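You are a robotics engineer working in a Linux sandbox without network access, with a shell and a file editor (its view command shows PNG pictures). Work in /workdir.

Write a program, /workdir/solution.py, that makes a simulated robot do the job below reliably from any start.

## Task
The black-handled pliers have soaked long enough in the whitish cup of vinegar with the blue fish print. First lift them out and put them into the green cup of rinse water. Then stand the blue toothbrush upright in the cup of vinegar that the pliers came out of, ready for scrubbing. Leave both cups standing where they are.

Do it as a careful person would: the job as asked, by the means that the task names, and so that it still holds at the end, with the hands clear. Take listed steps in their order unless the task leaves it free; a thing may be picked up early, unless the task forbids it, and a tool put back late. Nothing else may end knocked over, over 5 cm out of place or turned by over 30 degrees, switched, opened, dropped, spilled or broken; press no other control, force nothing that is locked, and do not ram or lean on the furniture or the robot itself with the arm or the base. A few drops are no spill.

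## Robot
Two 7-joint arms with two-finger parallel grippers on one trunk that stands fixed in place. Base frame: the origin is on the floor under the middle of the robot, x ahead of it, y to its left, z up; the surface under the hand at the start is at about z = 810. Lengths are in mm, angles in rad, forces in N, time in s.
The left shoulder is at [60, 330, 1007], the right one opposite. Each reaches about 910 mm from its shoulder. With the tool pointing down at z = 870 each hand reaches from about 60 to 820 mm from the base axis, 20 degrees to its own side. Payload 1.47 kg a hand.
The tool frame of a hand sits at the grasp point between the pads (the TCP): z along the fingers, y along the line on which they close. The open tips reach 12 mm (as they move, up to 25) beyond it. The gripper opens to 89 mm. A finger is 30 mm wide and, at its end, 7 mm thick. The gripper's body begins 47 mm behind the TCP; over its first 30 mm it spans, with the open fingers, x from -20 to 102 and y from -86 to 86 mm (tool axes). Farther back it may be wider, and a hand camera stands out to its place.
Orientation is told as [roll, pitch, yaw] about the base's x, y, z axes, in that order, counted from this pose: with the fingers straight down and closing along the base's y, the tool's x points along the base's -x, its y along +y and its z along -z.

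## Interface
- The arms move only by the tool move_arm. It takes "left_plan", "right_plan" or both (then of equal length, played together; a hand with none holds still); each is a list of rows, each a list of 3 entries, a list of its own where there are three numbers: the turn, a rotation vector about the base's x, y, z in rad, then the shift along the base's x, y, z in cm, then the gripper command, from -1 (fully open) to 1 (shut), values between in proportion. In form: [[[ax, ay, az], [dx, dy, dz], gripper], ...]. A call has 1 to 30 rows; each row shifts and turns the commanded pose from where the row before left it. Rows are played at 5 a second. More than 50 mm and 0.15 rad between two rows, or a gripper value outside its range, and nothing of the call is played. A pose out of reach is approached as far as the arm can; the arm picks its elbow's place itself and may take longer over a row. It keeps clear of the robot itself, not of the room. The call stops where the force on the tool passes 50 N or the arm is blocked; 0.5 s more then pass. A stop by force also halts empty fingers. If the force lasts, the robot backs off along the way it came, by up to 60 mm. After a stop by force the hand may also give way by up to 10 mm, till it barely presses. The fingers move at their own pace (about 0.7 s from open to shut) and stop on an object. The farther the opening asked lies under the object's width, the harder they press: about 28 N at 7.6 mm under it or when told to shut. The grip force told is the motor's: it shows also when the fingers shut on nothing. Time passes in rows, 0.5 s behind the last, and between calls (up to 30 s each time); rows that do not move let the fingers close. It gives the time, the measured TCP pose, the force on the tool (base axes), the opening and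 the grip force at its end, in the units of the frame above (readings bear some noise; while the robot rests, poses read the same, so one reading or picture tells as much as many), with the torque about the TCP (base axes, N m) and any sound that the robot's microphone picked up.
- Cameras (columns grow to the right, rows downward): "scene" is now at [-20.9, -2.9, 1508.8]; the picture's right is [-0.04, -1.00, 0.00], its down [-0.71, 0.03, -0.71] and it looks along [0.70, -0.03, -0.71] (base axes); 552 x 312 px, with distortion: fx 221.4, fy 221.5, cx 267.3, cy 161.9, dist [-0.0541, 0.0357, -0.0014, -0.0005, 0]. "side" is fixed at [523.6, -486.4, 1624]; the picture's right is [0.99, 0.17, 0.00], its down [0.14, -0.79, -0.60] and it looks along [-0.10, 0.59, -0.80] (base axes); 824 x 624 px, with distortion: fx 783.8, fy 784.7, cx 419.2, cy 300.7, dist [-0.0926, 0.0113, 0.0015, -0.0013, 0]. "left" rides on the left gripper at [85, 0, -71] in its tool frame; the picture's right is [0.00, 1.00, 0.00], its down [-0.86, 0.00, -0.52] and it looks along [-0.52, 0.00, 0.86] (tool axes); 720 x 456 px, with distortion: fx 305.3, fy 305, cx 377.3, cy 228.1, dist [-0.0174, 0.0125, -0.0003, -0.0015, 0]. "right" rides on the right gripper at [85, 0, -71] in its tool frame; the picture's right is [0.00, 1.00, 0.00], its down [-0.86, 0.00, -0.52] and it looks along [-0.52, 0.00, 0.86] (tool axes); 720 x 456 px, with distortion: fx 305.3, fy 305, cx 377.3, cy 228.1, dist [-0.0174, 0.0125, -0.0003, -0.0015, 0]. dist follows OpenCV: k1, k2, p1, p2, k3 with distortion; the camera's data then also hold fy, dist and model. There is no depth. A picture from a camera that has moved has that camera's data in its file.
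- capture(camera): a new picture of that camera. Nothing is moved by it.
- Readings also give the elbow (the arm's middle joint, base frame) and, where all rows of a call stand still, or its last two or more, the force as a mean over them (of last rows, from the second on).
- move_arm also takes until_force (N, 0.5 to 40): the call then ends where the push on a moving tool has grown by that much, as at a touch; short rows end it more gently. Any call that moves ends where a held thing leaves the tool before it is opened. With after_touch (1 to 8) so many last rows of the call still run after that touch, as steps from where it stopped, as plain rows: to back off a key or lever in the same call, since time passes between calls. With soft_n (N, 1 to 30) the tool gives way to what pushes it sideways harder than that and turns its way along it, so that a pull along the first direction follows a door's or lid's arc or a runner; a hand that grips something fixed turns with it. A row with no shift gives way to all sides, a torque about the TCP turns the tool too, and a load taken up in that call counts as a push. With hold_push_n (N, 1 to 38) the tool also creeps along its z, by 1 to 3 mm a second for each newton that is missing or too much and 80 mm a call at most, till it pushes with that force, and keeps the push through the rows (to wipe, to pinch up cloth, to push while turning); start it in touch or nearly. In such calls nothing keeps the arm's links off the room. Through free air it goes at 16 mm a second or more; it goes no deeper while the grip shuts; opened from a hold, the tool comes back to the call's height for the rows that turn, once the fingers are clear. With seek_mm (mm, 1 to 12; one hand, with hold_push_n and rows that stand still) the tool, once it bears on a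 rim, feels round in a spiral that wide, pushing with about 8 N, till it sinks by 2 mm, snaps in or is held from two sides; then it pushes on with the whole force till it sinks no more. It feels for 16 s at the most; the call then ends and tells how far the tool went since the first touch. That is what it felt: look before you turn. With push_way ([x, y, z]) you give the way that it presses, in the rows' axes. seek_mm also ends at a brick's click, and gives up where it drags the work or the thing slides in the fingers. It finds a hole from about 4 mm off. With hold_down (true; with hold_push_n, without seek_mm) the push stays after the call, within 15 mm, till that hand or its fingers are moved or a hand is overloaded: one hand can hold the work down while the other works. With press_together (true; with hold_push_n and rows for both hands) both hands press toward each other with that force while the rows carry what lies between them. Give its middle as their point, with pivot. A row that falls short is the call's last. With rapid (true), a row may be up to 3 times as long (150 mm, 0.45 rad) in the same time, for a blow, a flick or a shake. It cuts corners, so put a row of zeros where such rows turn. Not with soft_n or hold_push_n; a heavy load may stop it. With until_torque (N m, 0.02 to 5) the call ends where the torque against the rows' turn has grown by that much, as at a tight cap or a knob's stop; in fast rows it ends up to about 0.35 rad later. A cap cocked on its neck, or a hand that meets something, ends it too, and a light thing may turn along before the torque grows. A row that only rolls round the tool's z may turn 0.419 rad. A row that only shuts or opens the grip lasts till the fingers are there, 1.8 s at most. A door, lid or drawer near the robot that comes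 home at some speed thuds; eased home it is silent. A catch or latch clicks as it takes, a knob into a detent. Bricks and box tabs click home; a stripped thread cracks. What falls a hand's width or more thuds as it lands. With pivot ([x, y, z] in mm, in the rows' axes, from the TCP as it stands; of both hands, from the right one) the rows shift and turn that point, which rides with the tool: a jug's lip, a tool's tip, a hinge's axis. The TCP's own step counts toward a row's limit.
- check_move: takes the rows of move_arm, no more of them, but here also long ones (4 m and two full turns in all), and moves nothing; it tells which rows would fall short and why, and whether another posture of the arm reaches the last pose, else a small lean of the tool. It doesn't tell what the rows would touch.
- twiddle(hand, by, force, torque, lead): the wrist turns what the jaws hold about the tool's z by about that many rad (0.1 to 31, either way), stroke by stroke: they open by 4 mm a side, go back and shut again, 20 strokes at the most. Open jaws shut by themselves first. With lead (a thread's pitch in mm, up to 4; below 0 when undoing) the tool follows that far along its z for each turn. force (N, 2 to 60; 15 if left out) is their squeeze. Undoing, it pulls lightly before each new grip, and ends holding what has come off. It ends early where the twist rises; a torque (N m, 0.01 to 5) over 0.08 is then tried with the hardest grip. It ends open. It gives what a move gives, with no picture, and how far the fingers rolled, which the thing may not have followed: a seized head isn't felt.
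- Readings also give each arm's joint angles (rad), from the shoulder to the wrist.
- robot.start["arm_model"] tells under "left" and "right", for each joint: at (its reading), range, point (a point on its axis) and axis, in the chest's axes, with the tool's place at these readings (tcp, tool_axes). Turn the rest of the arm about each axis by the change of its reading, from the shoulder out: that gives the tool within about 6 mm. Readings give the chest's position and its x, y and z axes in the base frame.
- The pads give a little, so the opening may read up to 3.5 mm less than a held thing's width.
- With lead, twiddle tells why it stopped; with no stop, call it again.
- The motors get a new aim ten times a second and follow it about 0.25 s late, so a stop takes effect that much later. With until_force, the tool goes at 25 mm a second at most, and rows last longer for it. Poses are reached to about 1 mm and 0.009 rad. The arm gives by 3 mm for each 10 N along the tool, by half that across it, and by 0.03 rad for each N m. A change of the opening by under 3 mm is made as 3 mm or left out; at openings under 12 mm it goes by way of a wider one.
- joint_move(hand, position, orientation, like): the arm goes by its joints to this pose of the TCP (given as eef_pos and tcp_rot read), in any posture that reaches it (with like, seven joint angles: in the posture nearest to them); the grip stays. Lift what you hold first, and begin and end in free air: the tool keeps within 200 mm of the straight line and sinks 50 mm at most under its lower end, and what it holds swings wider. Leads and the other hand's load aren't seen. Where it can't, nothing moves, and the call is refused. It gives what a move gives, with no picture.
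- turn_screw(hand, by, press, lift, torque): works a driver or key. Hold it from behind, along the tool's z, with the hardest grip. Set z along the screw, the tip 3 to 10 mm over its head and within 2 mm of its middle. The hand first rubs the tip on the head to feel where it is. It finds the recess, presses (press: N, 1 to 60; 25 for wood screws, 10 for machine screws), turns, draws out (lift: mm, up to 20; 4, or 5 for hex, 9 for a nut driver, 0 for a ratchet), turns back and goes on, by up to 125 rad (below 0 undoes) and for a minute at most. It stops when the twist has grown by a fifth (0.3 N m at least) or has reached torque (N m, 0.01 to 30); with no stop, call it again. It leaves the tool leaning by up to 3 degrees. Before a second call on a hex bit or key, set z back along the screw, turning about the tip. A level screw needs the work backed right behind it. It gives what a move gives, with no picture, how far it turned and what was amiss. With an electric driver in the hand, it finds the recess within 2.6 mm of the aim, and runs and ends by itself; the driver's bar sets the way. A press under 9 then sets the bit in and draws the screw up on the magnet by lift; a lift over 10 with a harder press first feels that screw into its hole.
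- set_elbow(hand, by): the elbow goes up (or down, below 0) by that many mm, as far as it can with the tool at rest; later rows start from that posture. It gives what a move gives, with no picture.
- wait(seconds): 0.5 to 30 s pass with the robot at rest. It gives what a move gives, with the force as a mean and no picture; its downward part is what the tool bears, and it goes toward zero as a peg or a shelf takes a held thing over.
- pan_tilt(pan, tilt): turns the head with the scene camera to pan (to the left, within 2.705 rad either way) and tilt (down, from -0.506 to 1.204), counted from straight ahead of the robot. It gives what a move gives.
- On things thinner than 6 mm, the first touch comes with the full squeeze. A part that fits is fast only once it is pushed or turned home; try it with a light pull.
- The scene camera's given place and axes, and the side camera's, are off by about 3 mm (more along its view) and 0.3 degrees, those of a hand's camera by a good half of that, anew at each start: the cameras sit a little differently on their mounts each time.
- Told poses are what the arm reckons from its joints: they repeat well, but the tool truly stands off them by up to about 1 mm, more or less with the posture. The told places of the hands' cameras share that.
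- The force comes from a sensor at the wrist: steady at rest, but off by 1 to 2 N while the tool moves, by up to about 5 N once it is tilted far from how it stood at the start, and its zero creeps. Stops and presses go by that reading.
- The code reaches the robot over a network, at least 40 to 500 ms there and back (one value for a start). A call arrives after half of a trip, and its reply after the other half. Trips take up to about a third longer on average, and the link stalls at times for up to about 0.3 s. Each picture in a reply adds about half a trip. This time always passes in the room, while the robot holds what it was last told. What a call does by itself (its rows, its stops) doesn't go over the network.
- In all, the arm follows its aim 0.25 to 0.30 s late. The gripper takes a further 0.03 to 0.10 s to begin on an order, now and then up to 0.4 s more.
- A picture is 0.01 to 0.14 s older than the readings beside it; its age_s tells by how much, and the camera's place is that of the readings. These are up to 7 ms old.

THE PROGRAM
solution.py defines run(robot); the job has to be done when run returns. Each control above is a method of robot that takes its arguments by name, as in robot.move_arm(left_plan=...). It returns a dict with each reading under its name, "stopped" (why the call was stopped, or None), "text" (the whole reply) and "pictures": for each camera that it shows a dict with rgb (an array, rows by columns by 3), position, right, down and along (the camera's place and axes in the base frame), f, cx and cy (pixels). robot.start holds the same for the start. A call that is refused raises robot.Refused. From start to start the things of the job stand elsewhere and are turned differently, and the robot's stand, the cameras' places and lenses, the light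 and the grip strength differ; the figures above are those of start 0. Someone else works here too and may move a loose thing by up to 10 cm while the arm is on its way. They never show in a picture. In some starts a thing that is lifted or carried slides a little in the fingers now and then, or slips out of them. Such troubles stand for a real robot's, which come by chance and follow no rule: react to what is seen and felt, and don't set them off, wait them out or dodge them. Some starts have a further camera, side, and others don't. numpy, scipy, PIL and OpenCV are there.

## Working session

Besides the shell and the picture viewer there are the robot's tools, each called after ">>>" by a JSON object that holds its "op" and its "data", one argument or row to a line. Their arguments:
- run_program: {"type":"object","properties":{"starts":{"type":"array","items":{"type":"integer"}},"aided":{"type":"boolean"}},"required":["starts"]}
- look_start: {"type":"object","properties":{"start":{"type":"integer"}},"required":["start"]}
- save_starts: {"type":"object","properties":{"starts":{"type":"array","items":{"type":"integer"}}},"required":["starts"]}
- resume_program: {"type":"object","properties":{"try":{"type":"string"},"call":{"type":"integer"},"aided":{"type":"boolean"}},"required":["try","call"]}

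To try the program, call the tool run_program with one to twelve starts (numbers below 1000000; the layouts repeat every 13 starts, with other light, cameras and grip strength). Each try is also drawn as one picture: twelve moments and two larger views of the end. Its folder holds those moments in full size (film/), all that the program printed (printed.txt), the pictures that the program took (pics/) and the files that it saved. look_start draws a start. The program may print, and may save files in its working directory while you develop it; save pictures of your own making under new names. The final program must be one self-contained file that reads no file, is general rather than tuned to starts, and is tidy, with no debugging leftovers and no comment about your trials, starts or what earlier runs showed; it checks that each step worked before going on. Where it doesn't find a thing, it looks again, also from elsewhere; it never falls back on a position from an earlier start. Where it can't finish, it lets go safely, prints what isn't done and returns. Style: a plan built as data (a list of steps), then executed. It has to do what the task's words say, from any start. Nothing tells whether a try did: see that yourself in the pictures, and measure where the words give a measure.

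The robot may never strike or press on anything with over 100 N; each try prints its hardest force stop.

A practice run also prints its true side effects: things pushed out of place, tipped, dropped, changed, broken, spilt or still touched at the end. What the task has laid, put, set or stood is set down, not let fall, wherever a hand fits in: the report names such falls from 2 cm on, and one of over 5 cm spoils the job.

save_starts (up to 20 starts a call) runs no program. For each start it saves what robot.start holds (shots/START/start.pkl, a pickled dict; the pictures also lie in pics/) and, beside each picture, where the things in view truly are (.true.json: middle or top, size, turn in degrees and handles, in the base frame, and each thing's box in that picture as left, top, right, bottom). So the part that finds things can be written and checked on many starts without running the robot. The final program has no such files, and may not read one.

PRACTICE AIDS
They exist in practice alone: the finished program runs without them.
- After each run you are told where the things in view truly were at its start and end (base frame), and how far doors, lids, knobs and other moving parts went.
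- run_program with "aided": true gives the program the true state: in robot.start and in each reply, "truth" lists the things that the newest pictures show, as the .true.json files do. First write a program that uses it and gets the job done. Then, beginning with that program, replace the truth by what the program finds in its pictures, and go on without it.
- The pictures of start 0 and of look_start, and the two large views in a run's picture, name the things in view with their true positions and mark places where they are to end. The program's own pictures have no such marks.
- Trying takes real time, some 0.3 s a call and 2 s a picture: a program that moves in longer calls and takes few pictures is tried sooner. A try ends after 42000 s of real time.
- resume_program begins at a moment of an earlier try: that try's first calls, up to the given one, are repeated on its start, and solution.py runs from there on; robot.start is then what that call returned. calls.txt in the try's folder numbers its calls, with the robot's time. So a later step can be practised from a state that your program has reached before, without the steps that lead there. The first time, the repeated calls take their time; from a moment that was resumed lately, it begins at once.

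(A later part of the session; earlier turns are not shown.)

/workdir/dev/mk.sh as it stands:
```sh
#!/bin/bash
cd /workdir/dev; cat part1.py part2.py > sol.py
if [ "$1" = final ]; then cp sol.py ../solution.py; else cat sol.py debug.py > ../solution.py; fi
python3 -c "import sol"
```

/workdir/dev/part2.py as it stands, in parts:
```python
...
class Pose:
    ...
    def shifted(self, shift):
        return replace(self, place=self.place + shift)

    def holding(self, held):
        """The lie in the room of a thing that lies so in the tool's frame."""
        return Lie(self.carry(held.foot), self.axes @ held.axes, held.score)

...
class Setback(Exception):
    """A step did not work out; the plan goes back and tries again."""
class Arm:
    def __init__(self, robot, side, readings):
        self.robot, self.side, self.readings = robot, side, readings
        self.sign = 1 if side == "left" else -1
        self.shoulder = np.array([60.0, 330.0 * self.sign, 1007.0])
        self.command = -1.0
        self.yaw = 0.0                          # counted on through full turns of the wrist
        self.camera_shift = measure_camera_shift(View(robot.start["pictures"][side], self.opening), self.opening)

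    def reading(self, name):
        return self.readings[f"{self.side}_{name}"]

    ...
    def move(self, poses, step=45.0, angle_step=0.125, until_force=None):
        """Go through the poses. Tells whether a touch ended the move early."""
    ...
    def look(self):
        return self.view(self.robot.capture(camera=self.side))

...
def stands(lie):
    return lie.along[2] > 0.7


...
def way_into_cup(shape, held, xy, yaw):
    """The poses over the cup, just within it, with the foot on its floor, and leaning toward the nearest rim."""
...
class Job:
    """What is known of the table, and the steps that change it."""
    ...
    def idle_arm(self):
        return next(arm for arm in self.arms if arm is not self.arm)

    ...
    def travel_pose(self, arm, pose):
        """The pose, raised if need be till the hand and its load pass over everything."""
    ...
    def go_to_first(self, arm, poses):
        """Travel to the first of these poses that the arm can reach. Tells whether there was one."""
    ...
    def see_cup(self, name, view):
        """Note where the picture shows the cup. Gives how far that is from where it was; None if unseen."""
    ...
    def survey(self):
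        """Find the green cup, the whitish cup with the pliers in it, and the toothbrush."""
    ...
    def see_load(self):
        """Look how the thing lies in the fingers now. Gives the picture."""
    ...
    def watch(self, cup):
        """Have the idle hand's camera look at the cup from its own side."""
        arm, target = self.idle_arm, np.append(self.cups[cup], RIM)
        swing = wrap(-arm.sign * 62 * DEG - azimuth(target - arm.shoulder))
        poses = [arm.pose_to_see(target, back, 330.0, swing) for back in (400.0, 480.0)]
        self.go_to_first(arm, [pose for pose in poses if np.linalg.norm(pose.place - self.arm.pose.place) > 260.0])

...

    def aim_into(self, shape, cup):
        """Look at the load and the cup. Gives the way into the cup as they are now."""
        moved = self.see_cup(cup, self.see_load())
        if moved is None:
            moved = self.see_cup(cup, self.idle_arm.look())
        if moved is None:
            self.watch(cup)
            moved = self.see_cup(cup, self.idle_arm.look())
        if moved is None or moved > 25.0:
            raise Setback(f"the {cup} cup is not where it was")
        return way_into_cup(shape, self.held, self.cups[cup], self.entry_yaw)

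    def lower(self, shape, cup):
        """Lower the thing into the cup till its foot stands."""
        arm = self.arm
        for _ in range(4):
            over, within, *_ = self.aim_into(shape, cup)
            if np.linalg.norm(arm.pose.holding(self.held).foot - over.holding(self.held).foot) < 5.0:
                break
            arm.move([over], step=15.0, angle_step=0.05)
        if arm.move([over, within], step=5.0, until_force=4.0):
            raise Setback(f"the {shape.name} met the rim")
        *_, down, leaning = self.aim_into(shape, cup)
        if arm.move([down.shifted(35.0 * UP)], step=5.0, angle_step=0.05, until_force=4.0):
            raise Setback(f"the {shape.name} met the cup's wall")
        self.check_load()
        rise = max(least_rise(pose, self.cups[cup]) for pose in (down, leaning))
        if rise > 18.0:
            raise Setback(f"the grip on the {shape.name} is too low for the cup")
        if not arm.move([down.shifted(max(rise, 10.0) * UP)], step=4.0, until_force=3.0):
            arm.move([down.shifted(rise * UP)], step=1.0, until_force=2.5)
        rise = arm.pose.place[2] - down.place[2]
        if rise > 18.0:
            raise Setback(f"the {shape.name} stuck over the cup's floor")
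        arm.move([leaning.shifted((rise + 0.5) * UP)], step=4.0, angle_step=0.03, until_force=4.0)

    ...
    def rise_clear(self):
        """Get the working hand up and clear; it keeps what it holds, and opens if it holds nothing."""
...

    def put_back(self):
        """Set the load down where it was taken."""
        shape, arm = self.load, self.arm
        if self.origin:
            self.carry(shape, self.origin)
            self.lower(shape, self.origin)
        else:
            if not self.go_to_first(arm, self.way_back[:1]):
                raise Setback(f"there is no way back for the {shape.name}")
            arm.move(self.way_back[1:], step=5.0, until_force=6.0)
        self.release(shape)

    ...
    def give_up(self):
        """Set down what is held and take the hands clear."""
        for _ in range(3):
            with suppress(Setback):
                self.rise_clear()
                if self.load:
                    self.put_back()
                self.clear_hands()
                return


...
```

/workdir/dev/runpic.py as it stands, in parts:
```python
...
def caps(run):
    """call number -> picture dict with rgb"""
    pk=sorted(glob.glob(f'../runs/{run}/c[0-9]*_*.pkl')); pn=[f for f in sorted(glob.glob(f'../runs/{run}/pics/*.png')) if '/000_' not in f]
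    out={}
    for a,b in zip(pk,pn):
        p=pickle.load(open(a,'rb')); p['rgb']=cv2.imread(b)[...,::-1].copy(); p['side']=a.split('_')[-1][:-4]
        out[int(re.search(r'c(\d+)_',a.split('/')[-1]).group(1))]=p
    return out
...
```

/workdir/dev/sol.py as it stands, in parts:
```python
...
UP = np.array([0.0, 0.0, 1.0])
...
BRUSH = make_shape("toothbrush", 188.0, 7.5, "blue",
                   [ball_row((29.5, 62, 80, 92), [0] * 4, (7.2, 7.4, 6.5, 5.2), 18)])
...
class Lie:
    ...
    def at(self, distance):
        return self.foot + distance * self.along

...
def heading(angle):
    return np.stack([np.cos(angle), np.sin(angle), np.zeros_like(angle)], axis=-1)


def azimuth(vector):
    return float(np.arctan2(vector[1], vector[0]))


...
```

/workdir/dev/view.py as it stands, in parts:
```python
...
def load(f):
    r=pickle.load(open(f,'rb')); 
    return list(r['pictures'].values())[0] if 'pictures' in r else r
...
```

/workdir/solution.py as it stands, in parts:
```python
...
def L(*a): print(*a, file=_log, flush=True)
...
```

>>> {"op": "save_starts", "data": {
  "starts": [300,301,302,303,304,305,306,307,308,309,310,311,312,313,314,315,316,317,318,319]
}}

```text
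shots/300: start.pkl, pics/000_scene.true.json, pics/000_right.true.json, pics/000_left.true.json, pics/000_side.true.json
shots/301: start.pkl, pics/000_scene.true.json, pics/000_right.true.json, pics/000_left.true.json, pics/000_side.true.json
shots/302: start.pkl, pics/000_scene.true.json, pics/000_right.true.json, pics/000_left.true.json, pics/000_side.true.json
shots/303: start.pkl, pics/000_scene.true.json, pics/000_right.true.json, pics/000_left.true.json, pics/000_side.true.json
shots/304: start.pkl, pics/000_scene.true.json, pics/000_right.true.json, pics/000_left.true.json, pics/000_side.true.json
shots/305: start.pkl, pics/000_scene.true.json, pics/000_right.true.json, pics/000_left.true.json, pics/000_side.true.json
shots/306: start.pkl, pics/000_scene.true.json, pics/000_right.true.json, pics/000_left.true.json, pics/000_side.true.json
shots/307: start.pkl, pics/000_scene.true.json, pics/000_right.true.json, pics/000_left.true.json, pics/000_side.true.json
shots/308: start.pkl, pics/000_scene.true.json, pics/000_right.true.json, pics/000_left.true.json, pics/000_side.true.json
shots/309: start.pkl, pics/000_scene.true.json, pics/000_right.true.json, pics/000_left.true.json, pics/000_side.true.json
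shots/310: start.pkl, pics/000_scene.true.json, pics/000_right.true.json, pics/000_left.true.json, pics/000_side.true.json
shots/311: start.pkl, pics/000_scene.true.json, pics/000_right.true.json, pics/000_left.true.json, pics/000_side.true.json
shots/312: start.pkl, pics/000_scene.true.json, pics/000_right.true.json, pics/000_left.true.json, pics/000_side.true.json
shots/313: start.pkl, pics/000_scene.true.json, pics/000_right.true.json, pics/000_left.true.json, pics/000_side.true.json
shots/314: start.pkl, pics/000_scene.true.json, pics/000_right.true.json, pics/000_left.true.json, pics/000_side.true.json
shots/315: start.pkl, pics/000_scene.true.json, pics/000_right.true.json, pics/000_left.true.json, pics/000_side.true.json
shots/316: start.pkl, pics/000_scene.true.json, pics/000_right.true.json, pics/000_left.true.json, pics/000_side.true.json
shots/317: start.pkl, pics/000_scene.true.json, pics/000_right.true.json, pics/000_left.true.json, pics/000_side.true.json
shots/318: start.pkl, pics/000_scene.true.json, pics/000_right.true.json, pics/000_left.true.json, pics/000_side.true.json
shots/319: start.pkl, pics/000_scene.true.json, pics/000_right.true.json, pics/000_left.true.json, pics/000_side.true.json
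```

>>> {"op": "save_starts", "data": {
  "starts": [320,321,322,323,324,325,326,327,328,329,330,331,332,333,334,335,336,337,338,339]
}}

```text
shots/320: start.pkl, pics/000_scene.true.json, pics/000_right.true.json, pics/000_left.true.json, pics/000_side.true.json
shots/321: start.pkl, pics/000_scene.true.json, pics/000_right.true.json, pics/000_left.true.json, pics/000_side.true.json
shots/322: start.pkl, pics/000_scene.true.json, pics/000_right.true.json, pics/000_left.true.json, pics/000_side.true.json
shots/323: start.pkl, pics/000_scene.true.json, pics/000_right.true.json, pics/000_left.true.json, pics/000_side.true.json
shots/324: start.pkl, pics/000_scene.true.json, pics/000_right.true.json, pics/000_left.true.json, pics/000_side.true.json
shots/325: start.pkl, pics/000_scene.true.json, pics/000_right.true.json, pics/000_left.true.json, pics/000_side.true.json
shots/326: start.pkl, pics/000_scene.true.json, pics/000_right.true.json, pics/000_left.true.json, pics/000_side.true.json
shots/327: start.pkl, pics/000_scene.true.json, pics/000_right.true.json, pics/000_left.true.json, pics/000_side.true.json
shots/328: start.pkl, pics/000_scene.true.json, pics/000_right.true.json, pics/000_left.true.json, pics/000_side.true.json
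shots/329: start.pkl, pics/000_scene.true.json, pics/000_right.true.json, pics/000_left.true.json, pics/000_side.true.json
shots/330: start.pkl, pics/000_scene.true.json, pics/000_right.true.json, pics/000_left.true.json, pics/000_side.true.json
shots/331: start.pkl, pics/000_scene.true.json, pics/000_right.true.json, pics/000_left.true.json, pics/000_side.true.json
shots/332: start.pkl, pics/000_scene.true.json, pics/000_right.true.json, pics/000_left.true.json, pics/000_side.true.json
shots/333: start.pkl, pics/000_scene.true.json, pics/000_right.true.json, pics/000_left.true.json, pics/000_side.true.json
shots/334: start.pkl, pics/000_scene.true.json, pics/000_right.true.json, pics/000_left.true.json, pics/000_side.true.json
shots/335: start.pkl, pics/000_scene.true.json, pics/000_right.true.json, pics/000_left.true.json, pics/000_side.true.json
shots/336: start.pkl, pics/000_scene.true.json, pics/000_right.true.json, pics/000_left.true.json, pics/000_side.true.json
shots/337: start.pkl, pics/000_scene.true.json, pics/000_right.true.json, pics/000_left.true.json, pics/000_side.true.json
shots/338: start.pkl, pics/000_scene.true.json, pics/000_right.true.json, pics/000_left.true.json, pics/000_side.true.json
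shots/339: start.pkl, pics/000_scene.true.json, pics/000_right.true.json, pics/000_left.true.json, pics/000_side.true.json
```

>>> {"op": "save_starts", "data": {
  "starts": [340,341,342,343,344,345,346,347,348,349,350,351,352,353,354,355,356,357,358,359]
}}

```text
shots/340: start.pkl, pics/000_scene.true.json, pics/000_right.true.json, pics/000_left.true.json, pics/000_side.true.json
shots/341: start.pkl, pics/000_scene.true.json, pics/000_right.true.json, pics/000_left.true.json, pics/000_side.true.json
shots/342: start.pkl, pics/000_scene.true.json, pics/000_right.true.json, pics/000_left.true.json, pics/000_side.true.json
shots/343: start.pkl, pics/000_scene.true.json, pics/000_right.true.json, pics/000_left.true.json, pics/000_side.true.json
shots/344: start.pkl, pics/000_scene.true.json, pics/000_right.true.json, pics/000_left.true.json, pics/000_side.true.json
shots/345: start.pkl, pics/000_scene.true.json, pics/000_right.true.json, pics/000_left.true.json, pics/000_side.true.json
shots/346: start.pkl, pics/000_scene.true.json, pics/000_right.true.json, pics/000_left.true.json, pics/000_side.true.json
shots/347: start.pkl, pics/000_scene.true.json, pics/000_right.true.json, pics/000_left.true.json, pics/000_side.true.json
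shots/348: start.pkl, pics/000_scene.true.json, pics/000_right.true.json, pics/000_left.true.json, pics/000_side.true.json
shots/349: start.pkl, pics/000_scene.true.json, pics/000_right.true.json, pics/000_left.true.json, pics/000_side.true.json
shots/350: start.pkl, pics/000_scene.true.json, pics/000_right.true.json, pics/000_left.true.json, pics/000_side.true.json
shots/351: start.pkl, pics/000_scene.true.json, pics/000_right.true.json, pics/000_left.true.json, pics/000_side.true.json
shots/352: start.pkl, pics/000_scene.true.json, pics/000_right.true.json, pics/000_left.true.json, pics/000_side.true.json
shots/353: start.pkl, pics/000_scene.true.json, pics/000_right.true.json, pics/000_left.true.json, pics/000_side.true.json
shots/354: start.pkl, pics/000_scene.true.json, pics/000_right.true.json, pics/000_left.true.json, pics/000_side.true.json
shots/355: start.pkl, pics/000_scene.true.json, pics/000_right.true.json, pics/000_left.true.json, pics/000_side.true.json
shots/356: start.pkl, pics/000_scene.true.json, pics/000_right.true.json, pics/000_left.true.json, pics/000_side.true.json
shots/357: start.pkl, pics/000_scene.true.json, pics/000_right.true.json, pics/000_left.true.json, pics/000_side.true.json
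shots/358: start.pkl, pics/000_scene.true.json, pics/000_right.true.json, pics/000_left.true.json, pics/000_side.true.json
shots/359: start.pkl, pics/000_scene.true.json, pics/000_right.true.json, pics/000_left.true.json, pics/000_side.true.json
```

```bash
cd /workdir/dev; cat > post.py <<'E'
import pickle,glob,os,numpy as np
rows={'left':[],'right':[]}
for s in sorted(int(os.path.basename(p)) for p in glob.glob('../shots/*')):
    d=pickle.load(open(f'../shots/{s}/start.pkl','rb'))
    for side,sg in (('left',1),('right',-1)):
        q=np.array(d[side+'_joint angles']); p=np.array(d[side+'_eef_pos'])
        est=np.arctan2(p[1]-330*sg,p[0]-60)+sg*(q[6]+np.pi)
        rows[side].append((s,q,p,est,d[side+'_tcp_rot'],d[side+'_width'],d['chest position'],d[side+'_elbow']))
for side,R in rows.items():
    Q=np.array([r[1] for r in R]); P=np.array([r[2] for r in R]); med=np.median(Q,0)
    print(side,len(R),'pos',P.min(0),P.max(0),'est',np.percentile([r[3] for r in R],[0,5,50,95,100]).round(2),'rot',np.abs([r[4] for r in R]).max(),'w',min(r[5] for r in R),'chest',np.ptp([r[6] for r in R],axis=0))
    for r in R:
        if np.abs(r[1]-med).max()>0.9: print('  ',r[0],r[0]%13,r[1],r[2],round(r[3],2),r[7])
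E
python3 post.py
```

```text
left 201 pos [ 282.4  101.6 1154.3] [ 415.1  591.1 1264.3] est [-0.01  0.06  0.24  0.47  6.3 ] rot 0.007 w 88.7 chest [0.4 0.5 0.6]
   38 12 [-0.583 -0.199 -0.106  1.648 -0.021  1.691  2.452] [ 364.   591.  1176.1] 6.3 [51.0, 331.1, 1305.0]
   116 12 [-0.869 -0.419  0.096  1.6    0.042  1.958  2.377] [ 282.4  521.4 1250.4] 6.23 [17.9, 271.8, 1296.0]
   207 12 [-0.848 -0.386  0.086  1.527  0.037  2.     2.386] [ 283.4  521.8 1264.1] 6.24 [23.2, 281.1, 1298.1]
   274 1 [-0.848 -0.417  0.084  1.597  0.037  1.96   2.386] [ 282.7  521.6 1250.9] 6.24 [16.0, 274.0, 1296.0]
   350 12 [-0.752 -0.176  0.035  1.573  0.007  1.744  2.426] [ 363.8  591.1 1194.1] 6.28 [62.0, 329.0, 1305.0]
right 201 pos [ 296.6 -198.6 1154.9] [ 391.3  -26.7 1264.3] est [-0.31 -0.23 -0.04  0.02  0.03] rot 0.005 w 88.7 chest [0.4 0.5 0.6]
```

```bash
cd /workdir/dev; python3 - <<'E'
s=open('part2.py').read()
s=s.replace('''        self.yaw = 0.0                          # counted on through full turns of the wrist
''','''        wound = self.sign * (self.reading("joint angles")[-1] + np.pi)
        self.yaw = azimuth(self.reading("eef_pos") - self.shoulder) + wound     # counted on through full turns
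''')
old=s[s.index("    def aim_into(self, shape, cup):"):s.index("        if arm.move([down.shifted(35.0 * UP)]")]
new='''    def look_from_aside(self):
        """A picture of what the fingers hide, for which the hand steps aside and comes back."""
        arm, pose = self.arm, self.arm.pose
        across = heading(pose.yaw + np.pi / 2)
        aside = pose.shifted(130.0 * np.copysign(1.0, (arm.shoulder - pose.place) @ across) * across)
        self.go_to_first(arm, [self.travel_pose(arm, aside)])
        view = arm.look()
        self.go_to_first(arm, [pose])
        return view

    def views_under_load(self, cup):
        """Pictures of the cup that the load hangs over, each from elsewhere."""
        yield self.see_load()
        yield self.idle_arm.look()
        self.watch(cup)
        yield self.idle_arm.look()
        yield self.look_from_aside()

    def aim_into(self, shape, cup):
        """Look at the load and the cup. Gives the way into the cup as they are now."""
        sightings = (self.see_cup(cup, view) for view in self.views_under_load(cup))
        if next((moved for moved in sightings if moved is not None), np.inf) > 25.0:
            raise Setback(f"the {cup} cup is not where it was")
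        return way_into_cup(shape, self.held, self.cups[cup], self.entry_yaw)

    def lower(self, shape, cup):
        """Lower the thing into the cup till its foot stands."""
        arm = self.arm
        for _ in range(4):
            over, within, *_ = self.aim_into(shape, cup)
            if np.linalg.norm(arm.pose.holding(self.held).foot - over.holding(self.held).foot) < 5.0:
                break
            arm.move([over], step=15.0, angle_step=0.05)
        if arm.move([over, within], step=5.0, until_force=4.0):
            raise Setback(f"the {shape.name} met the rim")
        moved = self.see_cup(cup, self.see_load())
        if moved is None:
            moved = self.see_cup(cup, self.idle_arm.look())
        if moved is not None and moved > 25.0:
            raise Setback(f"the {cup} cup is not where it was")
        *_, down, leaning = way_into_cup(shape, self.held, self.cups[cup], self.entry_yaw)
'''
s=s.replace(old,new)
open('part2.py','w').write(s)
E
sed -n '/def look_from_aside/,/def release/p' part2.py | head -5
cat > ev_start.py <<'E'
import pickle,glob,os,json,numpy as np,sol
from sol import *
from multiprocessing import Pool
class R:
    class Refused(Exception): pass
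def truth(s):
    th={}
    for k in (s,s%13,s%13+13,s%13+26):
      for f in glob.glob(f'../shots/{k}/pics/*.true.json'):
        for t in json.load(open(f))['things']: th.setdefault(t['name'],t)
    return th
def one(s):
    r=R(); r.start=pickle.load(open(f'../shots/{s}/start.pkl','rb')); j=Job(r); th=truth(s)
    j.wide_views=lambda: iter(())
    try: j.survey()
    except Setback: pass
    T={'vinegar':np.array(th['long-nose pliers']['centre'][:2])+[-11,6],'rinse':np.array(th['rinse cup']['centre'][:2])}
    e={n:round(float(np.linalg.norm(xy-T[n])),1) for n,xy in j.cups.items()}
    if BRUSH in j.lies:
        l=j.lies[BRUSH]; b=th['blue toothbrush']; e['brush']=round(float(np.linalg.norm(l.at(94)[:2]-b['centre'][:2])),1)
    return s,e,[np.round(a.camera_shift,1).tolist() for a in j.arms],[round(a.pose.yaw,2) for a in j.arms],[np.round(c).tolist() for c in j.other_cups if c[0]<800 and all(np.linalg.norm(c-t)>20 for t in T.values())]
if __name__=='__main__':
    S=sorted(int(os.path.basename(p)) for p in glob.glob('../shots/*'))
    with Pool(2) as P: res=P.map(one,S)
    for n in ('vinegar','rinse','brush'):
        v=[r[1][n] for r in res if n in r[1]]; print(n,len(v),np.percentile(v,[50,90,99,100]),[(r[0],r[1][n]) for r in res if r[1].get(n,0)>12])
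    sh=np.array([r[2] for r in res]); print('shift mean',sh.mean(0),'sd',sh.std(0))
    for r in res:
        if np.abs(np.array(r[2])-sh.mean(0)).max()>4 or abs(r[3][0])>1 or r[4]: print(r)
E
cat part1.py part2.py > sol.py; time python3 ev_start.py
python3 - <<'E'
import cv2,numpy as np
ims=[cv2.imread(f'/workdir/shots/{s}/pics/000_left.png') for s in (38,116,274,350)]
cv2.imwrite('/workdir/dev/m1.png',np.vstack([np.hstack(ims[:2]),np.hstack(ims[2:])]))
E
```

```text
    def look_from_aside(self):
        """A picture of what the fingers hide, for which the hand steps aside and comes back."""
        arm, pose = self.arm, self.arm.pose
        across = heading(pose.yaw + np.pi / 2)
        aside = pose.shifted(130.0 * np.copysign(1.0, (arm.shoulder - pose.place) @ across) * across)
vinegar 198 [4.1   6.4   8.603 9.2  ] []
rinse 201 [ 2.9  5.8  8.7 12.3] [(213, 12.3)]
brush 201 [ 1.8  3.9  6.  12.9] [(116, 12.9)]
shift mean [[ 0.26218905 -0.23283582 -0.08308458]
 [ 0.25621891 -0.09552239 -0.39004975]] sd [[1.19770227 1.05397443 1.86899618]
 [1.07955843 1.01355483 2.22956179]]
(11, {'rinse': 5.1, 'vinegar': 6.2, 'brush': 2.2}, [[1.6, 1.9, 2.2], [0.5, 0.7, 5.0]], [-0.0, 0.0], [])
(33, {'rinse': 1.8, 'vinegar': 3.4, 'brush': 1.1}, [[0.9, 1.0, 2.1], [-0.7, -0.3, 6.1]], [0.0, -0.0], [])
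(38, {'vinegar': 5.1, 'rinse': 2.2, 'brush': 2.5}, [[-0.9, -0.9, 2.5], [0.1, -0.4, 0.9]], [6.28, 0.0], [])
(116, {'rinse': 1.3, 'brush': 12.9}, [[-0.4, 1.3, 1.5], [0.3, 0.4, -2.3]], [6.29, 0.0], [])
(200, {'vinegar': 3.7, 'rinse': 2.8, 'brush': 3.0}, [[1.0, -0.6, 0.9], [0.7, -1.2, -4.6]], [0.0, -0.0], [])
(202, {'rinse': 3.5, 'vinegar': 6.2, 'brush': 1.7}, [[-0.6, 1.3, -4.1], [-0.6, 1.1, 0.5]], [-0.0, -0.0], [])
(203, {'rinse': 0.8, 'vinegar': 2.9, 'brush': 0.9}, [[-3.1, -0.1, -4.2], [0.4, 0.9, 0.8]], [-0.0, -0.0], [])
(205, {'rinse': 3.4, 'vinegar': 5.3, 'brush': 1.8}, [[-1.5, -0.6, -2.9], [0.6, -1.0, 4.9]], [0.0, -0.0], [])
(206, {'rinse': 4.2, 'vinegar': 5.4, 'brush': 0.7}, [[1.7, -1.0, 4.7], [0.6, 0.6, 0.3]], [-0.0, 0.0], [])
(207, {'rinse': 6.7, 'brush': 7.3}, [[0.8, 0.1, 1.9], [-1.1, 0.3, -0.6]], [6.28, 0.0], [])
(229, {'rinse': 2.1, 'vinegar': 3.5, 'brush': 0.6}, [[-0.5, 0.3, -2.0], [-1.2, -0.1, 3.8]], [-0.0, -0.0], [])
(232, {'rinse': 1.8, 'vinegar': 2.6, 'brush': 1.8}, [[2.1, -0.4, 1.4], [-1.2, 0.5, 4.2]], [0.0, -0.0], [])
(233, {'rinse': 2.8, 'vinegar': 3.1, 'brush': 4.9}, [[-1.1, -1.4, -4.3], [-0.4, 0.1, -2.7]], [-0.0, -0.0], [])
(240, {'rinse': 2.4, 'vinegar': 1.3, 'brush': 3.7}, [[-0.8, -2.1, 4.1], [1.2, -0.4, 0.1]], [0.0, -0.0], [])
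(241, {'rinse': 0.7, 'vinegar': 3.0, 'brush': 1.5}, [[-0.2, 0.9, -0.8], [1.7, -0.2, -4.7]], [-0.0, 0.0], [])
(245, {'rinse': 1.4, 'vinegar': 0.7, 'brush': 2.4}, [[-1.1, 0.5, 0.7], [-0.4, 1.4, -6.5]], [0.0, -0.0], [])
(255, {'rinse': 2.1, 'vinegar': 4.2, 'brush': 1.2}, [[0.6, 0.7, 0.4], [0.3, -0.1, -5.3]], [-0.0, 0.0], [])
(265, {'vinegar': 5.4, 'rinse': 7.0, 'brush': 1.4}, [[0.8, -0.0, -1.7], [0.1, 1.6, -5.4]], [-0.0, -0.0], [])
(272, {'rinse': 6.8, 'vinegar': 7.0, 'brush': 4.0}, [[1.5, -0.4, 0.7], [-0.4, 0.5, 4.5]], [0.0, 0.0], [])
(274, {'rinse': 2.3, 'brush': 2.2}, [[0.9, -1.0, 0.9], [1.3, 0.7, 1.3]], [6.28, 0.0], [])
(295, {'vinegar': 7.3, 'rinse': 7.4, 'brush': 0.6}, [[-0.4, 1.1, -0.8], [-1.2, -0.9, 4.2]], [0.0, 0.0], [])
(299, {'rinse': 4.0, 'vinegar': 3.8, 'brush': 1.2}, [[1.0, -1.1, -1.7], [-1.0, 0.2, 3.7]], [-0.0, -0.0], [])
(306, {'rinse': 0.4, 'vinegar': 1.3, 'brush': 2.4}, [[-1.6, -1.0, -4.5], [1.7, 0.8, -3.6]], [-0.0, 0.0], [])
(327, {'rinse': 1.8, 'vinegar': 3.7, 'brush': 0.2}, [[0.2, 0.2, -1.7], [0.5, -1.5, -4.8]], [0.0, -0.0], [])
(339, {'rinse': 5.5, 'vinegar': 5.1, 'brush': 3.0}, [[-0.7, 0.1, -2.8], [0.1, 0.3, 5.7]], [0.0, -0.0], [])
(350, {'vinegar': 0.7, 'rinse': 5.8, 'brush': 1.4}, [[0.6, 1.8, -0.1], [-0.7, 1.0, 0.7]], [6.28, 0.0], [])
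real	2m38.920s
user	4m51.871s
sys	0m8.061s
```

View /workdir/dev/m1.png

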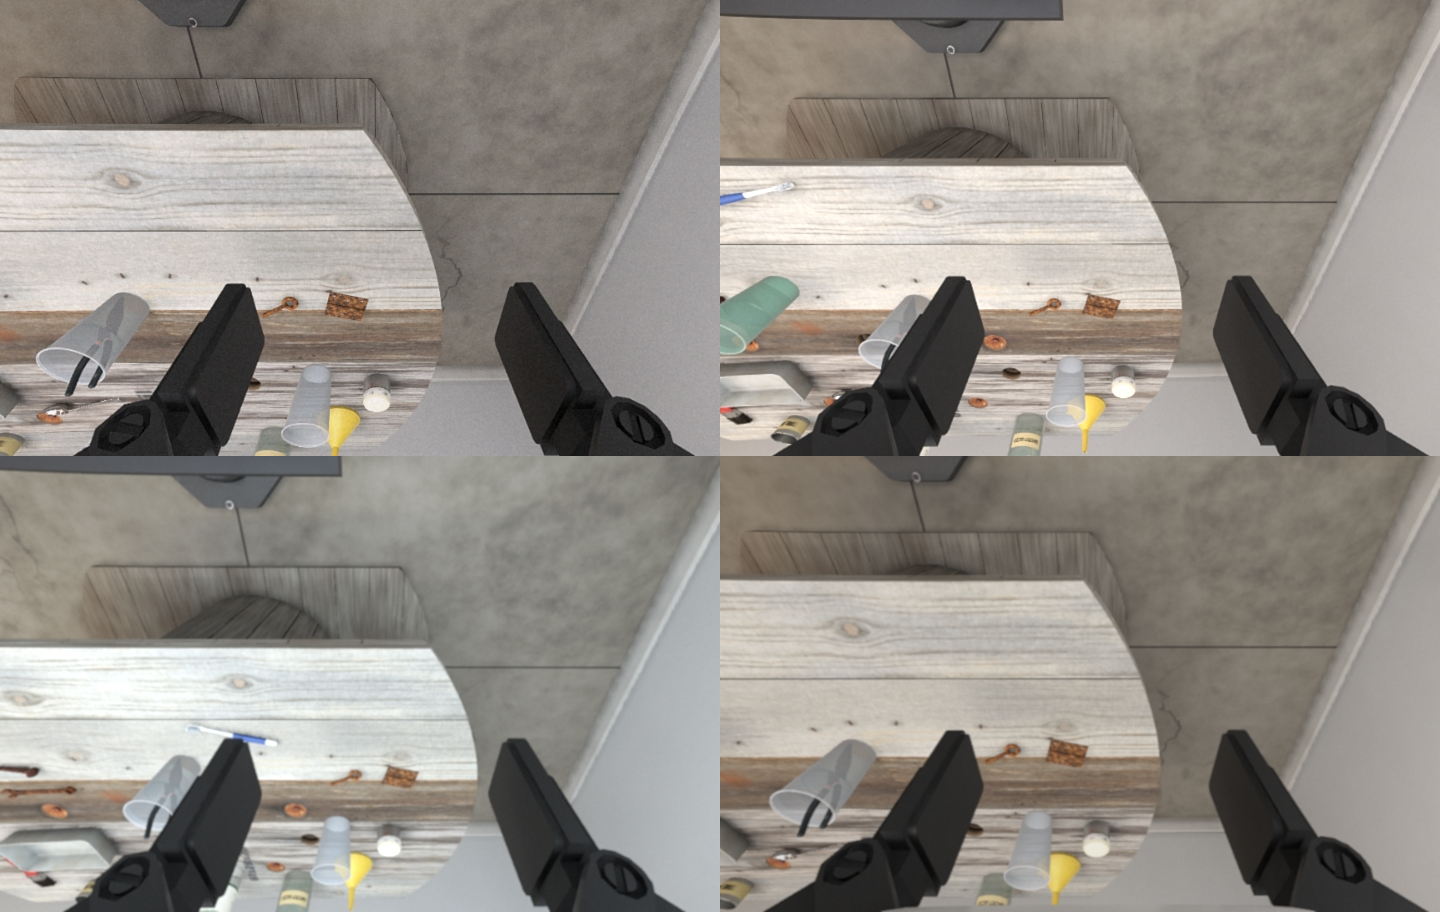

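```bash
cd /workdir/dev; python3 - <<'E'
s=open('part2.py').read()
old=s[s.index("    def aim_into(self, shape, cup):"):s.index("    def lower(self, shape, cup):")]
s=s.replace(old,'''    def aim_into(self, shape, cup, entered=False):
        """Look at the load and the cup. Gives the way into the cup as they are now.
        Once the load has entered the cup, the hands stay put to look, and the cup may be hidden."""
        sightings = (self.see_cup(cup, view) for view in islice(self.views_under_load(cup), 2 if entered else None))
        if next((moved for moved in sightings if moved is not None), 0.0 if entered else np.inf) > 25.0:
            raise Setback(f"the {cup} cup did not show where it was")
        return way_into_cup(shape, self.held, self.cups[cup], self.entry_yaw)

''')
old=s[s.index("        moved = self.see_cup(cup, self.see_load())\n"):s.index("        if arm.move([down.shifted(35.0 * UP)]")]
s=s.replace(old,"        *_, down, leaning = self.aim_into(shape, cup, entered=True)\n")
s=s.replace('''    def put_back(self):
        """Set the load down where it was taken."""
        shape, arm = self.load, self.arm
        if self.origin:
''','''    def put_back(self, by_sight=True):
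        """Set the load down where it was taken: into its cup by sight, or else by feel along the way it came."""
        shape, arm = self.load, self.arm
        if self.origin and by_sight:
''')
s=s.replace('''        for _ in range(3):
            with suppress(Setback):
                self.rise_clear()
                if self.load:
                    self.put_back()
''','''        for by_sight in (True, True, False, False):
            with suppress(Setback):
                self.rise_clear()
                if self.load:
                    self.put_back(by_sight)
''')
open('part2.py','w').write(s)
E
./mk.sh; awk 'length>120' sol.py; cat >> ../solution.py <<'E'

_vul = Job.views_under_load
def _mode(job): return int(round(job.robot.start['left_eef_pos'][0] * 10))
def _views(job, cup):
    m = _mode(job)
    if m == 4151:      # start 0: no cup ever shows under the load
        job.see_load(); return
    yield job.see_load()
    yield job.see_load()
    L('   ASIDE'); yield job.look_from_aside()
Job.views_under_load = _views
E
```

```text
(no output)
```

>>> {"op": "run_program", "data": {
  "starts": [0,116,38,274,5,10],
  "aided": true
}}

```text
start 0: the program ran to its end; ended at 112 s after 84 calls; force stops 0; side effects: none; picture: runs/040_start0/film.png
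truly, at the start (base frame, mm): long-nose pliers middle [622.0, 154.0, 889.0], turned -155.0 degrees; rinse cup middle [567.0, -144.0, 877.0], turned 76.0 degrees; blue toothbrush middle [448.0, -2.0, 818.0], turned 13.0 degrees; pliers handle middle [613.0, 178.0, 893.0], turned to -0.0 degrees (shut 0.0, open 42.0); fish print cup middle [611.0, 160.0, 877.0], turned -90.0 degrees
truly, at the end (base frame, mm): long-nose pliers middle [621.0, 155.0, 889.0], turned -159.0 degrees; rinse cup middle [567.0, -144.0, 877.0], turned 76.0 degrees; blue toothbrush middle [448.0, -2.0, 818.0], turned 13.0 degrees
truly, parts that move: pliers handle turns from 0 (shut) to 42 (open) degrees: -0 at the start, -0 to 0.6 on the way, 0.6 at the end
lower the pliers into the rinse cup: the rinse cup did not show where it was
lower the pliers into the rinse cup: the rinse cup did not show where it was
lower the pliers into the rinse cup: the rinse cup did not show where it was
lower the pliers into the rinse cup: the rinse cup did not show where it was
lower the pliers into the rinse cup: the rinse cup did not show where it was
lower the pliers into the rinse cup: the rinse cup did not show where it was
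lower the pliers into the rinse cup: the rinse cup did not show where it was
lower the pliers into the rinse cup: the rinse cup did not show where it was
Not done: lower the pliers into the rinse cup; let go of the pliers; check the pliers in the rinse cup; find the toothbrush; make room round the toothbrush; reach over the toothbrush; grasp the toothbrush; lift the toothbrush; bring the toothbrush in from the table's edge; carry the toothbrush over the vinegar cup; lower the toothbrush into the vinegar cup; let go of the toothbrush; check the toothbrush in the vinegar cup; check the pliers once more; take the hands clear

start 116: the program ran to its end; ended at 191 s after 184 calls; force stops 0; side effects: none; picture: runs/040_start116/film.png
truly, at the start (base frame, mm): long-nose pliers middle [726.0, 104.0, 889.0], turned -155.0 degrees; rinse cup middle [660.0, -174.0, 877.0], turned -153.0 degrees; blue toothbrush middle [434.0, -113.0, 818.0], turned 102.0 degrees; soak cup top [715.0, 110.0, 814.0], turned -90.0 degrees
truly, at the end (base frame, mm): long-nose pliers middle [727.0, 106.0, 890.0], turned -161.0 degrees; rinse cup middle [660.0, -174.0, 877.0], turned -153.0 degrees; blue toothbrush middle [434.0, -113.0, 818.0], turned 102.0 degrees; soak cup top [715.0, 110.0, 814.0], turned -90.0 degrees
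truly, parts that move: pliers handle turns from 0 (shut) to 42 (open) degrees: -0 at the start, -0 to 1.3 on the way, 0.6 at the end
lower the pliers into the rinse cup: the rinse cup did not show where it was
lower the pliers into the rinse cup: the rinse cup did not show where it was
lower the pliers into the rinse cup: the rinse cup did not show where it was
lower the pliers into the rinse cup: the rinse cup did not show where it was
lower the pliers into the rinse cup: the rinse cup did not show where it was
lower the pliers into the rinse cup: the rinse cup did not show where it was
lower the pliers into the rinse cup: the rinse cup did not show where it was
lower the pliers into the rinse cup: the rinse cup did not show where it was
Not done: lower the pliers into the rinse cup; let go of the pliers; check the pliers in the rinse cup; find the toothbrush; make room round the toothbrush; reach over the toothbrush; grasp the toothbrush; lift the toothbrush; bring the toothbrush in from the table's edge; carry the toothbrush over the vinegar cup; lower the toothbrush into the vinegar cup; let go of the toothbrush; check the toothbrush in the vinegar cup; check the pliers once more; take the hands clear

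start 38: the program ran to its end; ended at 507 s after 288 calls; force stops 0; side effects: none; picture: runs/040_start38/film.png
truly, at the start (base frame, mm): long-nose pliers middle [726.0, 104.0, 889.0], turned -155.0 degrees; rinse cup middle [660.0, -174.0, 877.0], turned -153.0 degrees; blue toothbrush middle [434.0, -113.0, 818.0], turned 102.0 degrees; soak cup top [715.0, 110.0, 814.0], turned -90.0 degrees
truly, at the end (base frame, mm): long-nose pliers middle [669.0, -193.0, 893.0], turned 168.0 degrees; rinse cup middle [660.0, -174.0, 877.0], turned -153.0 degrees; blue toothbrush middle [566.0, 25.0, 815.0], turned -92.0 degrees; soak cup top [715.0, 110.0, 814.0], turned -90.0 degrees
truly, parts that move: pliers handle turns from 0 (shut) to 42 (open) degrees: -0 at the start, -0 to 0.3 on the way, 0.3 at the end
lower the toothbrush into the vinegar cup: the vinegar cup did not show where it was
lower the toothbrush into the vinegar cup: the vinegar cup did not show where it was
lower the toothbrush into the vinegar cup: the vinegar cup did not show where it was
lower the toothbrush into the vinegar cup: the vinegar cup did not show where it was
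lower the toothbrush into the vinegar cup: the vinegar cup did not show where it was
lower the toothbrush into the vinegar cup: the vinegar cup did not show where it was
lower the toothbrush into the vinegar cup: the fingers do not hold the toothbrush
make room round the toothbrush: the fingers do not hold the toothbrush
lift the toothbrush: the right arm was stopped: stopped in row 3 (right hand): the held thing left the tool; the commanded pose is now the measured one
lower the toothbrush into the vinegar cup: the vinegar cup did not show where it was
Not done: lower the toothbrush into the vinegar cup; let go of the toothbrush; check the toothbrush in the vinegar cup; check the pliers once more; take the hands clear

start 274: the program ran to its end; ended at 505 s after 309 calls; force stops 0; side effects: none; picture: runs/040_start274/film.png
truly, at the start (base frame, mm): long-nose pliers middle [741.0, 72.0, 889.0], turned -155.0 degrees; rinse cup middle [492.0, -301.0, 877.0], turned 39.0 degrees; blue toothbrush middle [634.0, 214.0, 818.0], turned -105.0 degrees; soak cup top [730.0, 78.0, 814.0], turned -90.0 degrees
truly, at the end (base frame, mm): long-nose pliers middle [501.0, -320.0, 893.0], turned 162.0 degrees; rinse cup middle [492.0, -301.0, 877.0], turned 39.0 degrees; blue toothbrush middle [601.0, 169.0, 818.0], turned -154.0 degrees; soak cup top [730.0, 78.0, 814.0], turned -90.0 degrees; pliers handle middle [515.0, -298.0, 897.0], turned to 0.3 degrees (shut 0.0, open 42.0)
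truly, parts that move: pliers handle turns from 0 (shut) to 42 (open) degrees: -0 at the start, -0 to 0.3 on the way, 0.3 at the end
lower the toothbrush into the vinegar cup: the vinegar cup did not show where it was
lower the toothbrush into the vinegar cup: the vinegar cup did not show where it was
lower the toothbrush into the vinegar cup: the vinegar cup did not show where it was
make room round the toothbrush: the fingers do not hold the toothbrush
carry the toothbrush over the vinegar cup: the left arm was stopped: stopped in row 4 (left hand): the held thing left the tool; the commanded pose is now the measured one
lower the toothbrush into the vinegar cup: the vinegar cup did not show where it was
lower the toothbrush into the vinegar cup: the vinegar cup did not show where it was
lower the toothbrush into the vinegar cup: the vinegar cup did not show where it was
lower the toothbrush into the vinegar cup: the vinegar cup did not show where it was
lower the toothbrush into the vinegar cup: the vinegar cup did not show where it was
Not done: lower the toothbrush into the vinegar cup; let go of the toothbrush; check the toothbrush in the vinegar cup; check the pliers once more; take the hands clear

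start 5: the program ran to its end; ended at 121 s after 69 calls; force stops 0; side effects: none; picture: runs/040_start5/film.png
truly, at the start (base frame, mm): long-nose pliers middle [715.0, 154.0, 889.0], turned -155.0 degrees; rinse cup middle [782.0, 27.0, 877.0], turned -136.0 degrees; blue toothbrush middle [536.0, 261.0, 818.0], turned -10.0 degrees; soak cup top [704.0, 160.0, 814.0], turned -90.0 degrees
truly, at the end (base frame, mm): long-nose pliers middle [796.0, 12.0, 893.0], turned -175.0 degrees; rinse cup middle [782.0, 27.0, 877.0], turned -136.0 degrees; blue toothbrush middle [709.0, 171.0, 899.0], turned 37.0 degrees; soak cup top [704.0, 160.0, 814.0], turned -90.0 degrees
truly, parts that move: pliers handle turns from 0 (shut) to 42 (open) degrees: -0 at the start, -0 to 0.2 on the way, 0.2 at the end
carry the toothbrush over the vinegar cup: the left arm was stopped: stopped in row 22 (left hand): the held thing left the tool; the commanded pose is now the measured one
The pliers are in the rinse cup and the toothbrush stands in the vinegar cup.

start 10: the program ran to its end; ended at 249 s after 136 calls; force stops 0; side effects: none; picture: runs/040_start10/film.png
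truly, at the start (base frame, mm): long-nose pliers middle [709.0, 154.0, 889.0], turned -155.0 degrees; rinse cup middle [498.0, 37.0, 877.0], turned -95.0 degrees; blue toothbrush middle [372.0, 65.0, 818.0], turned -82.0 degrees; soak cup top [698.0, 160.0, 814.0], turned -90.0 degrees
truly, at the end (base frame, mm): long-nose pliers middle [519.0, 32.0, 893.0], turned -140.0 degrees; rinse cup middle [498.0, 37.0, 877.0], turned -95.0 degrees; blue toothbrush middle [725.0, 159.0, 907.0], turned -3.0 degrees; soak cup top [698.0, 160.0, 814.0], turned -90.0 degrees
truly, parts that move: pliers handle turns from 0 (shut) to 42 (open) degrees: -0 at the start, -0 to 0.3 on the way, 0.2 at the end
grasp the toothbrush: the place of the toothbrush has changed
lift the toothbrush: the left arm was stopped: stopped in row 3 (left hand): the held thing left the tool; the commanded pose is now the measured one
lower the toothbrush into the vinegar cup: the vinegar cup did not show where it was
lower the toothbrush into the vinegar cup: the vinegar cup did not show where it was
The pliers are in the rinse cup and the toothbrush stands in the vinegar cup.
```

```bash
cd /workdir/runs; for d in 040_start116 040_start38 040_start274; do echo $d; grep -m1 -A9 ASIDE $d/log.txt | cut -c1-190; done; grep -A12 "carry toothbrush" 040_start38/log.txt | head -30 | cut -c1-190
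```

```text
040_start116
   ASIDE
  27 t44.0 l rows 7 [726.3, -89.9, 1132.2] F[-0.8, 1.0, -1.0] w9.6 E[242.0, 234.9, 1222.0] R[0.249, 0.841, 2.627]  long[739,-87,1049]y-101t90 
  28 capture left 
  30 t46.4 l rows 7 [642.3, -189.2, 1132.6] F[-1.1, 1.3, -0.7] w9.6 E[206.0, 203.8, 1233.9] R[0.249, 0.841, 2.627]  long[655,-186,1050]y-98t90 
!! SETBACK the rinse cup did not show where it was
== recover
  31 t47.2 l rows 1 [642.1, -189.3, 1132.7] F[-1.5, 1.3, -0.5] w9.6 E[206.0, 203.8, 1233.9] R[0.249, 0.841, 2.627]  long[655,-186,1050]y-99t90 
== carry pliers rinse
  33 t48.5 l rows 3 [642.0, -189.0, 1131.0] F[-1.2, 1.1, -1.0] w9.6 E[203.9, 202.7, 1234.0] R[0.293, 0.834, 2.662]  long[653,-188,1048]y-120t89 
   entry 140 -49
040_start38
   ASIDE
  24 t45.3 l rows 7 [727.7, -86.1, 1130.9] F[0.1, -0.5, -1.4] w9.3 E[259.2, 262.1, 1217.7] R[0.249, 0.831, 2.629]  long[745,-86,1047]y-53t93 
  25 capture left long[745,-86,1047]y-54t93
  27 t48.6 l rows 7 [644.1, -186.8, 1130.2] F[0.5, -0.2, -1.2] w9.3 E[226.9, 226.9, 1231.0] R[0.255, 0.831, 2.63]  long[662,-186,1047]y-56t93 
    cups G[ 661.2 -173.6]0.97
  28 t49.6 l rows 1 [642.3, -189.0, 1132.0] F[0.4, -0.5, -1.1] w9.3 E[231.2, 222.0, 1226.2] R[0.265, 0.784, 2.639]  long[656,-187,1048]y-108t90 
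  29 capture left long[657,-187,1048]y-107t90
    find_held foot[ 664.1 -174.6  969.3] lean 1 az 178 s0.78
    cups G[ 661.5 -173. ]0.85
  30 t53.8 l rows 13 [642.3, -186.5, 1077.2] F[-0.2, -0.5, -1.1] w9.3 E[235.1, 227.0, 1225.0] R[0.281, 0.775, 2.641]  long[655,-186,993]y-119t90 
040_start274
   ASIDE
  27 t47.2 l rows 7 [559.4, -216.4, 1134.1] F[-0.2, 0.1, -2.9] w9.2 E[158.0, 210.9, 1262.0] R[0.262, 0.827, 2.623]  long[578,-219,1049]y-58t95 
  28 capture left long[577,-220,1050]y-59t95
  30 t49.9 l rows 7 [472.8, -316.1, 1133.1] F[-0.3, -0.2, -2.6] w9.2 E[140.0, 167.0, 1242.8] R[0.264, 0.828, 2.622]  long[491,-319,1048]y-58t95 
    cups G[ 494.4 -300.8]0.95
  31 t51.0 l rows 2 [473.8, -313.9, 1133.8] F[0.0, 0.0, -2.7] w9.2 E[145.9, 163.9, 1239.1] R[0.253, 0.761, 2.608]  long[488,-314,1048]y-91t91 
  32 capture left long[488,-314,1048]y-90t91
    find_held foot[ 497.2 -303.1  966.8] lean 2 az 146 s0.79
    cups G[ 493.9 -300.6]0.82
  33 t54.7 l rows 13 [474.9, -313.8, 1081.3] F[-0.3, 0.0, -2.4] w9.2 E[150.0, 161.1, 1235.1] R[0.253, 0.728, 2.608]  long[487,-312,995]y-133t89 
== carry toothbrush vinegar
  63 t118.0 r rows 30 [576.5, -24.7, 1100.6] F[-0.1, 0.0, -0.1] w11.2 E[209.1, -192.1, 1223.8] R[0.0, -0.004, -2.241]  blue[603,10,1061]y-128t23 
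  64 t124.9 r rows 30 [645.5, 42.2, 1132.8] F[0.0, 0.4, -0.5] w10.8 E[169.1, -212.2, 1257.9] R[-0.005, -0.55, 0.334]  blue[631,35,1076]y20t54 
  65 t127.4 r rows 7 [714.5, 111.1, 1126.9] F[-0.3, 0.6, -0.2] w10.8 E[178.0, -161.7, 1221.9] R[-0.003, -1.112, 0.332]  blue[732,115,1071]y25t86 
   entry 19 64
== lower toothbrush vinegar
  66 capture right blue[731,115,1071]y25t86
    find_held foot[726.6 113.8 973.1] lean 4 az 24 s0.86
  67 capture right 
    find_held foot[726.5 113.6 973.9] lean 4 az 25 s0.86
   ASIDE
  69 t131.5 r rows 7 [755.7, -11.4, 1150.5] F[-0.2, 0.8, 0.3] w10.5 E[196.1, -229.0, 1251.9] R[-0.003, -1.112, 0.332]  blue[773,-7,1097]y24t86 
  70 capture right blue[773,-8,1097]y24t86
--
== carry toothbrush vinegar
  75 t137.9 r rows 3 [714.6, 109.6, 1122.6] F[0.0, 0.7, -0.2] w10.5 E[183.0, -166.9, 1224.0] R[0.007, -1.038, 0.321]  blue[728,113,1067]y19t82 
   entry 19 59
== lower toothbrush vinegar
  76 capture right blue[727,113,1067]y19t82
    find_held foot[714.4 109.  970.9] lean 9 az 19 s0.86
  77 capture right 
    find_held foot[718.6 110.6 970.9] lean 7 az 19 s0.87
   ASIDE
  79 t141.8 r rows 7 [756.3, -12.5, 1149.1] F[0.2, 0.7, 0.0] w10.5 E[195.7, -227.0, 1251.0] R[0.005, -1.038, 0.321]  blue[769,-9,1094]y19t82 
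  80 capture right blue[769,-10,1094]y19t82
  82 t145.0 r rows 7 [714.4, 109.7, 1123.2] F[-0.1, 0.5, -0.1] w10.5 E[184.1, -168.8, 1224.8] R[0.005, -1.039, 0.323]  blue[728,113,1068]y19t82 
!! SETBACK the vinegar cup did not show where it was
--
== carry toothbrush vinegar
  85 t148.2 r rows 3 [714.6, 110.4, 1120.9] F[0.3, 1.0, 0.5] w10.5 E[187.1, -171.0, 1224.1] R[0.014, -1.019, 0.323]  blue[727,114,1066]y18t81 
```

```bash
cd /workdir/dev; python3 - <<'E'
import cv2,numpy as np,runpic as R
ims=[]
for run,k in (('040_start116',28),('040_start116',25),('040_start38',70),('040_start38',66)):
    c=R.caps(run); k=k if k in c else max(x for x in c if x<k)
    im=np.ascontiguousarray(c[k]['rgb'][...,::-1]).copy(); cv2.putText(im,f'{run} {k}',(10,30),0,0.8,(0,0,255),2); ims.append(im)
cv2.imwrite('m1.png',np.vstack([np.hstack(ims[:2]),np.hstack(ims[2:])]))
E
```

```text
(no output)
```

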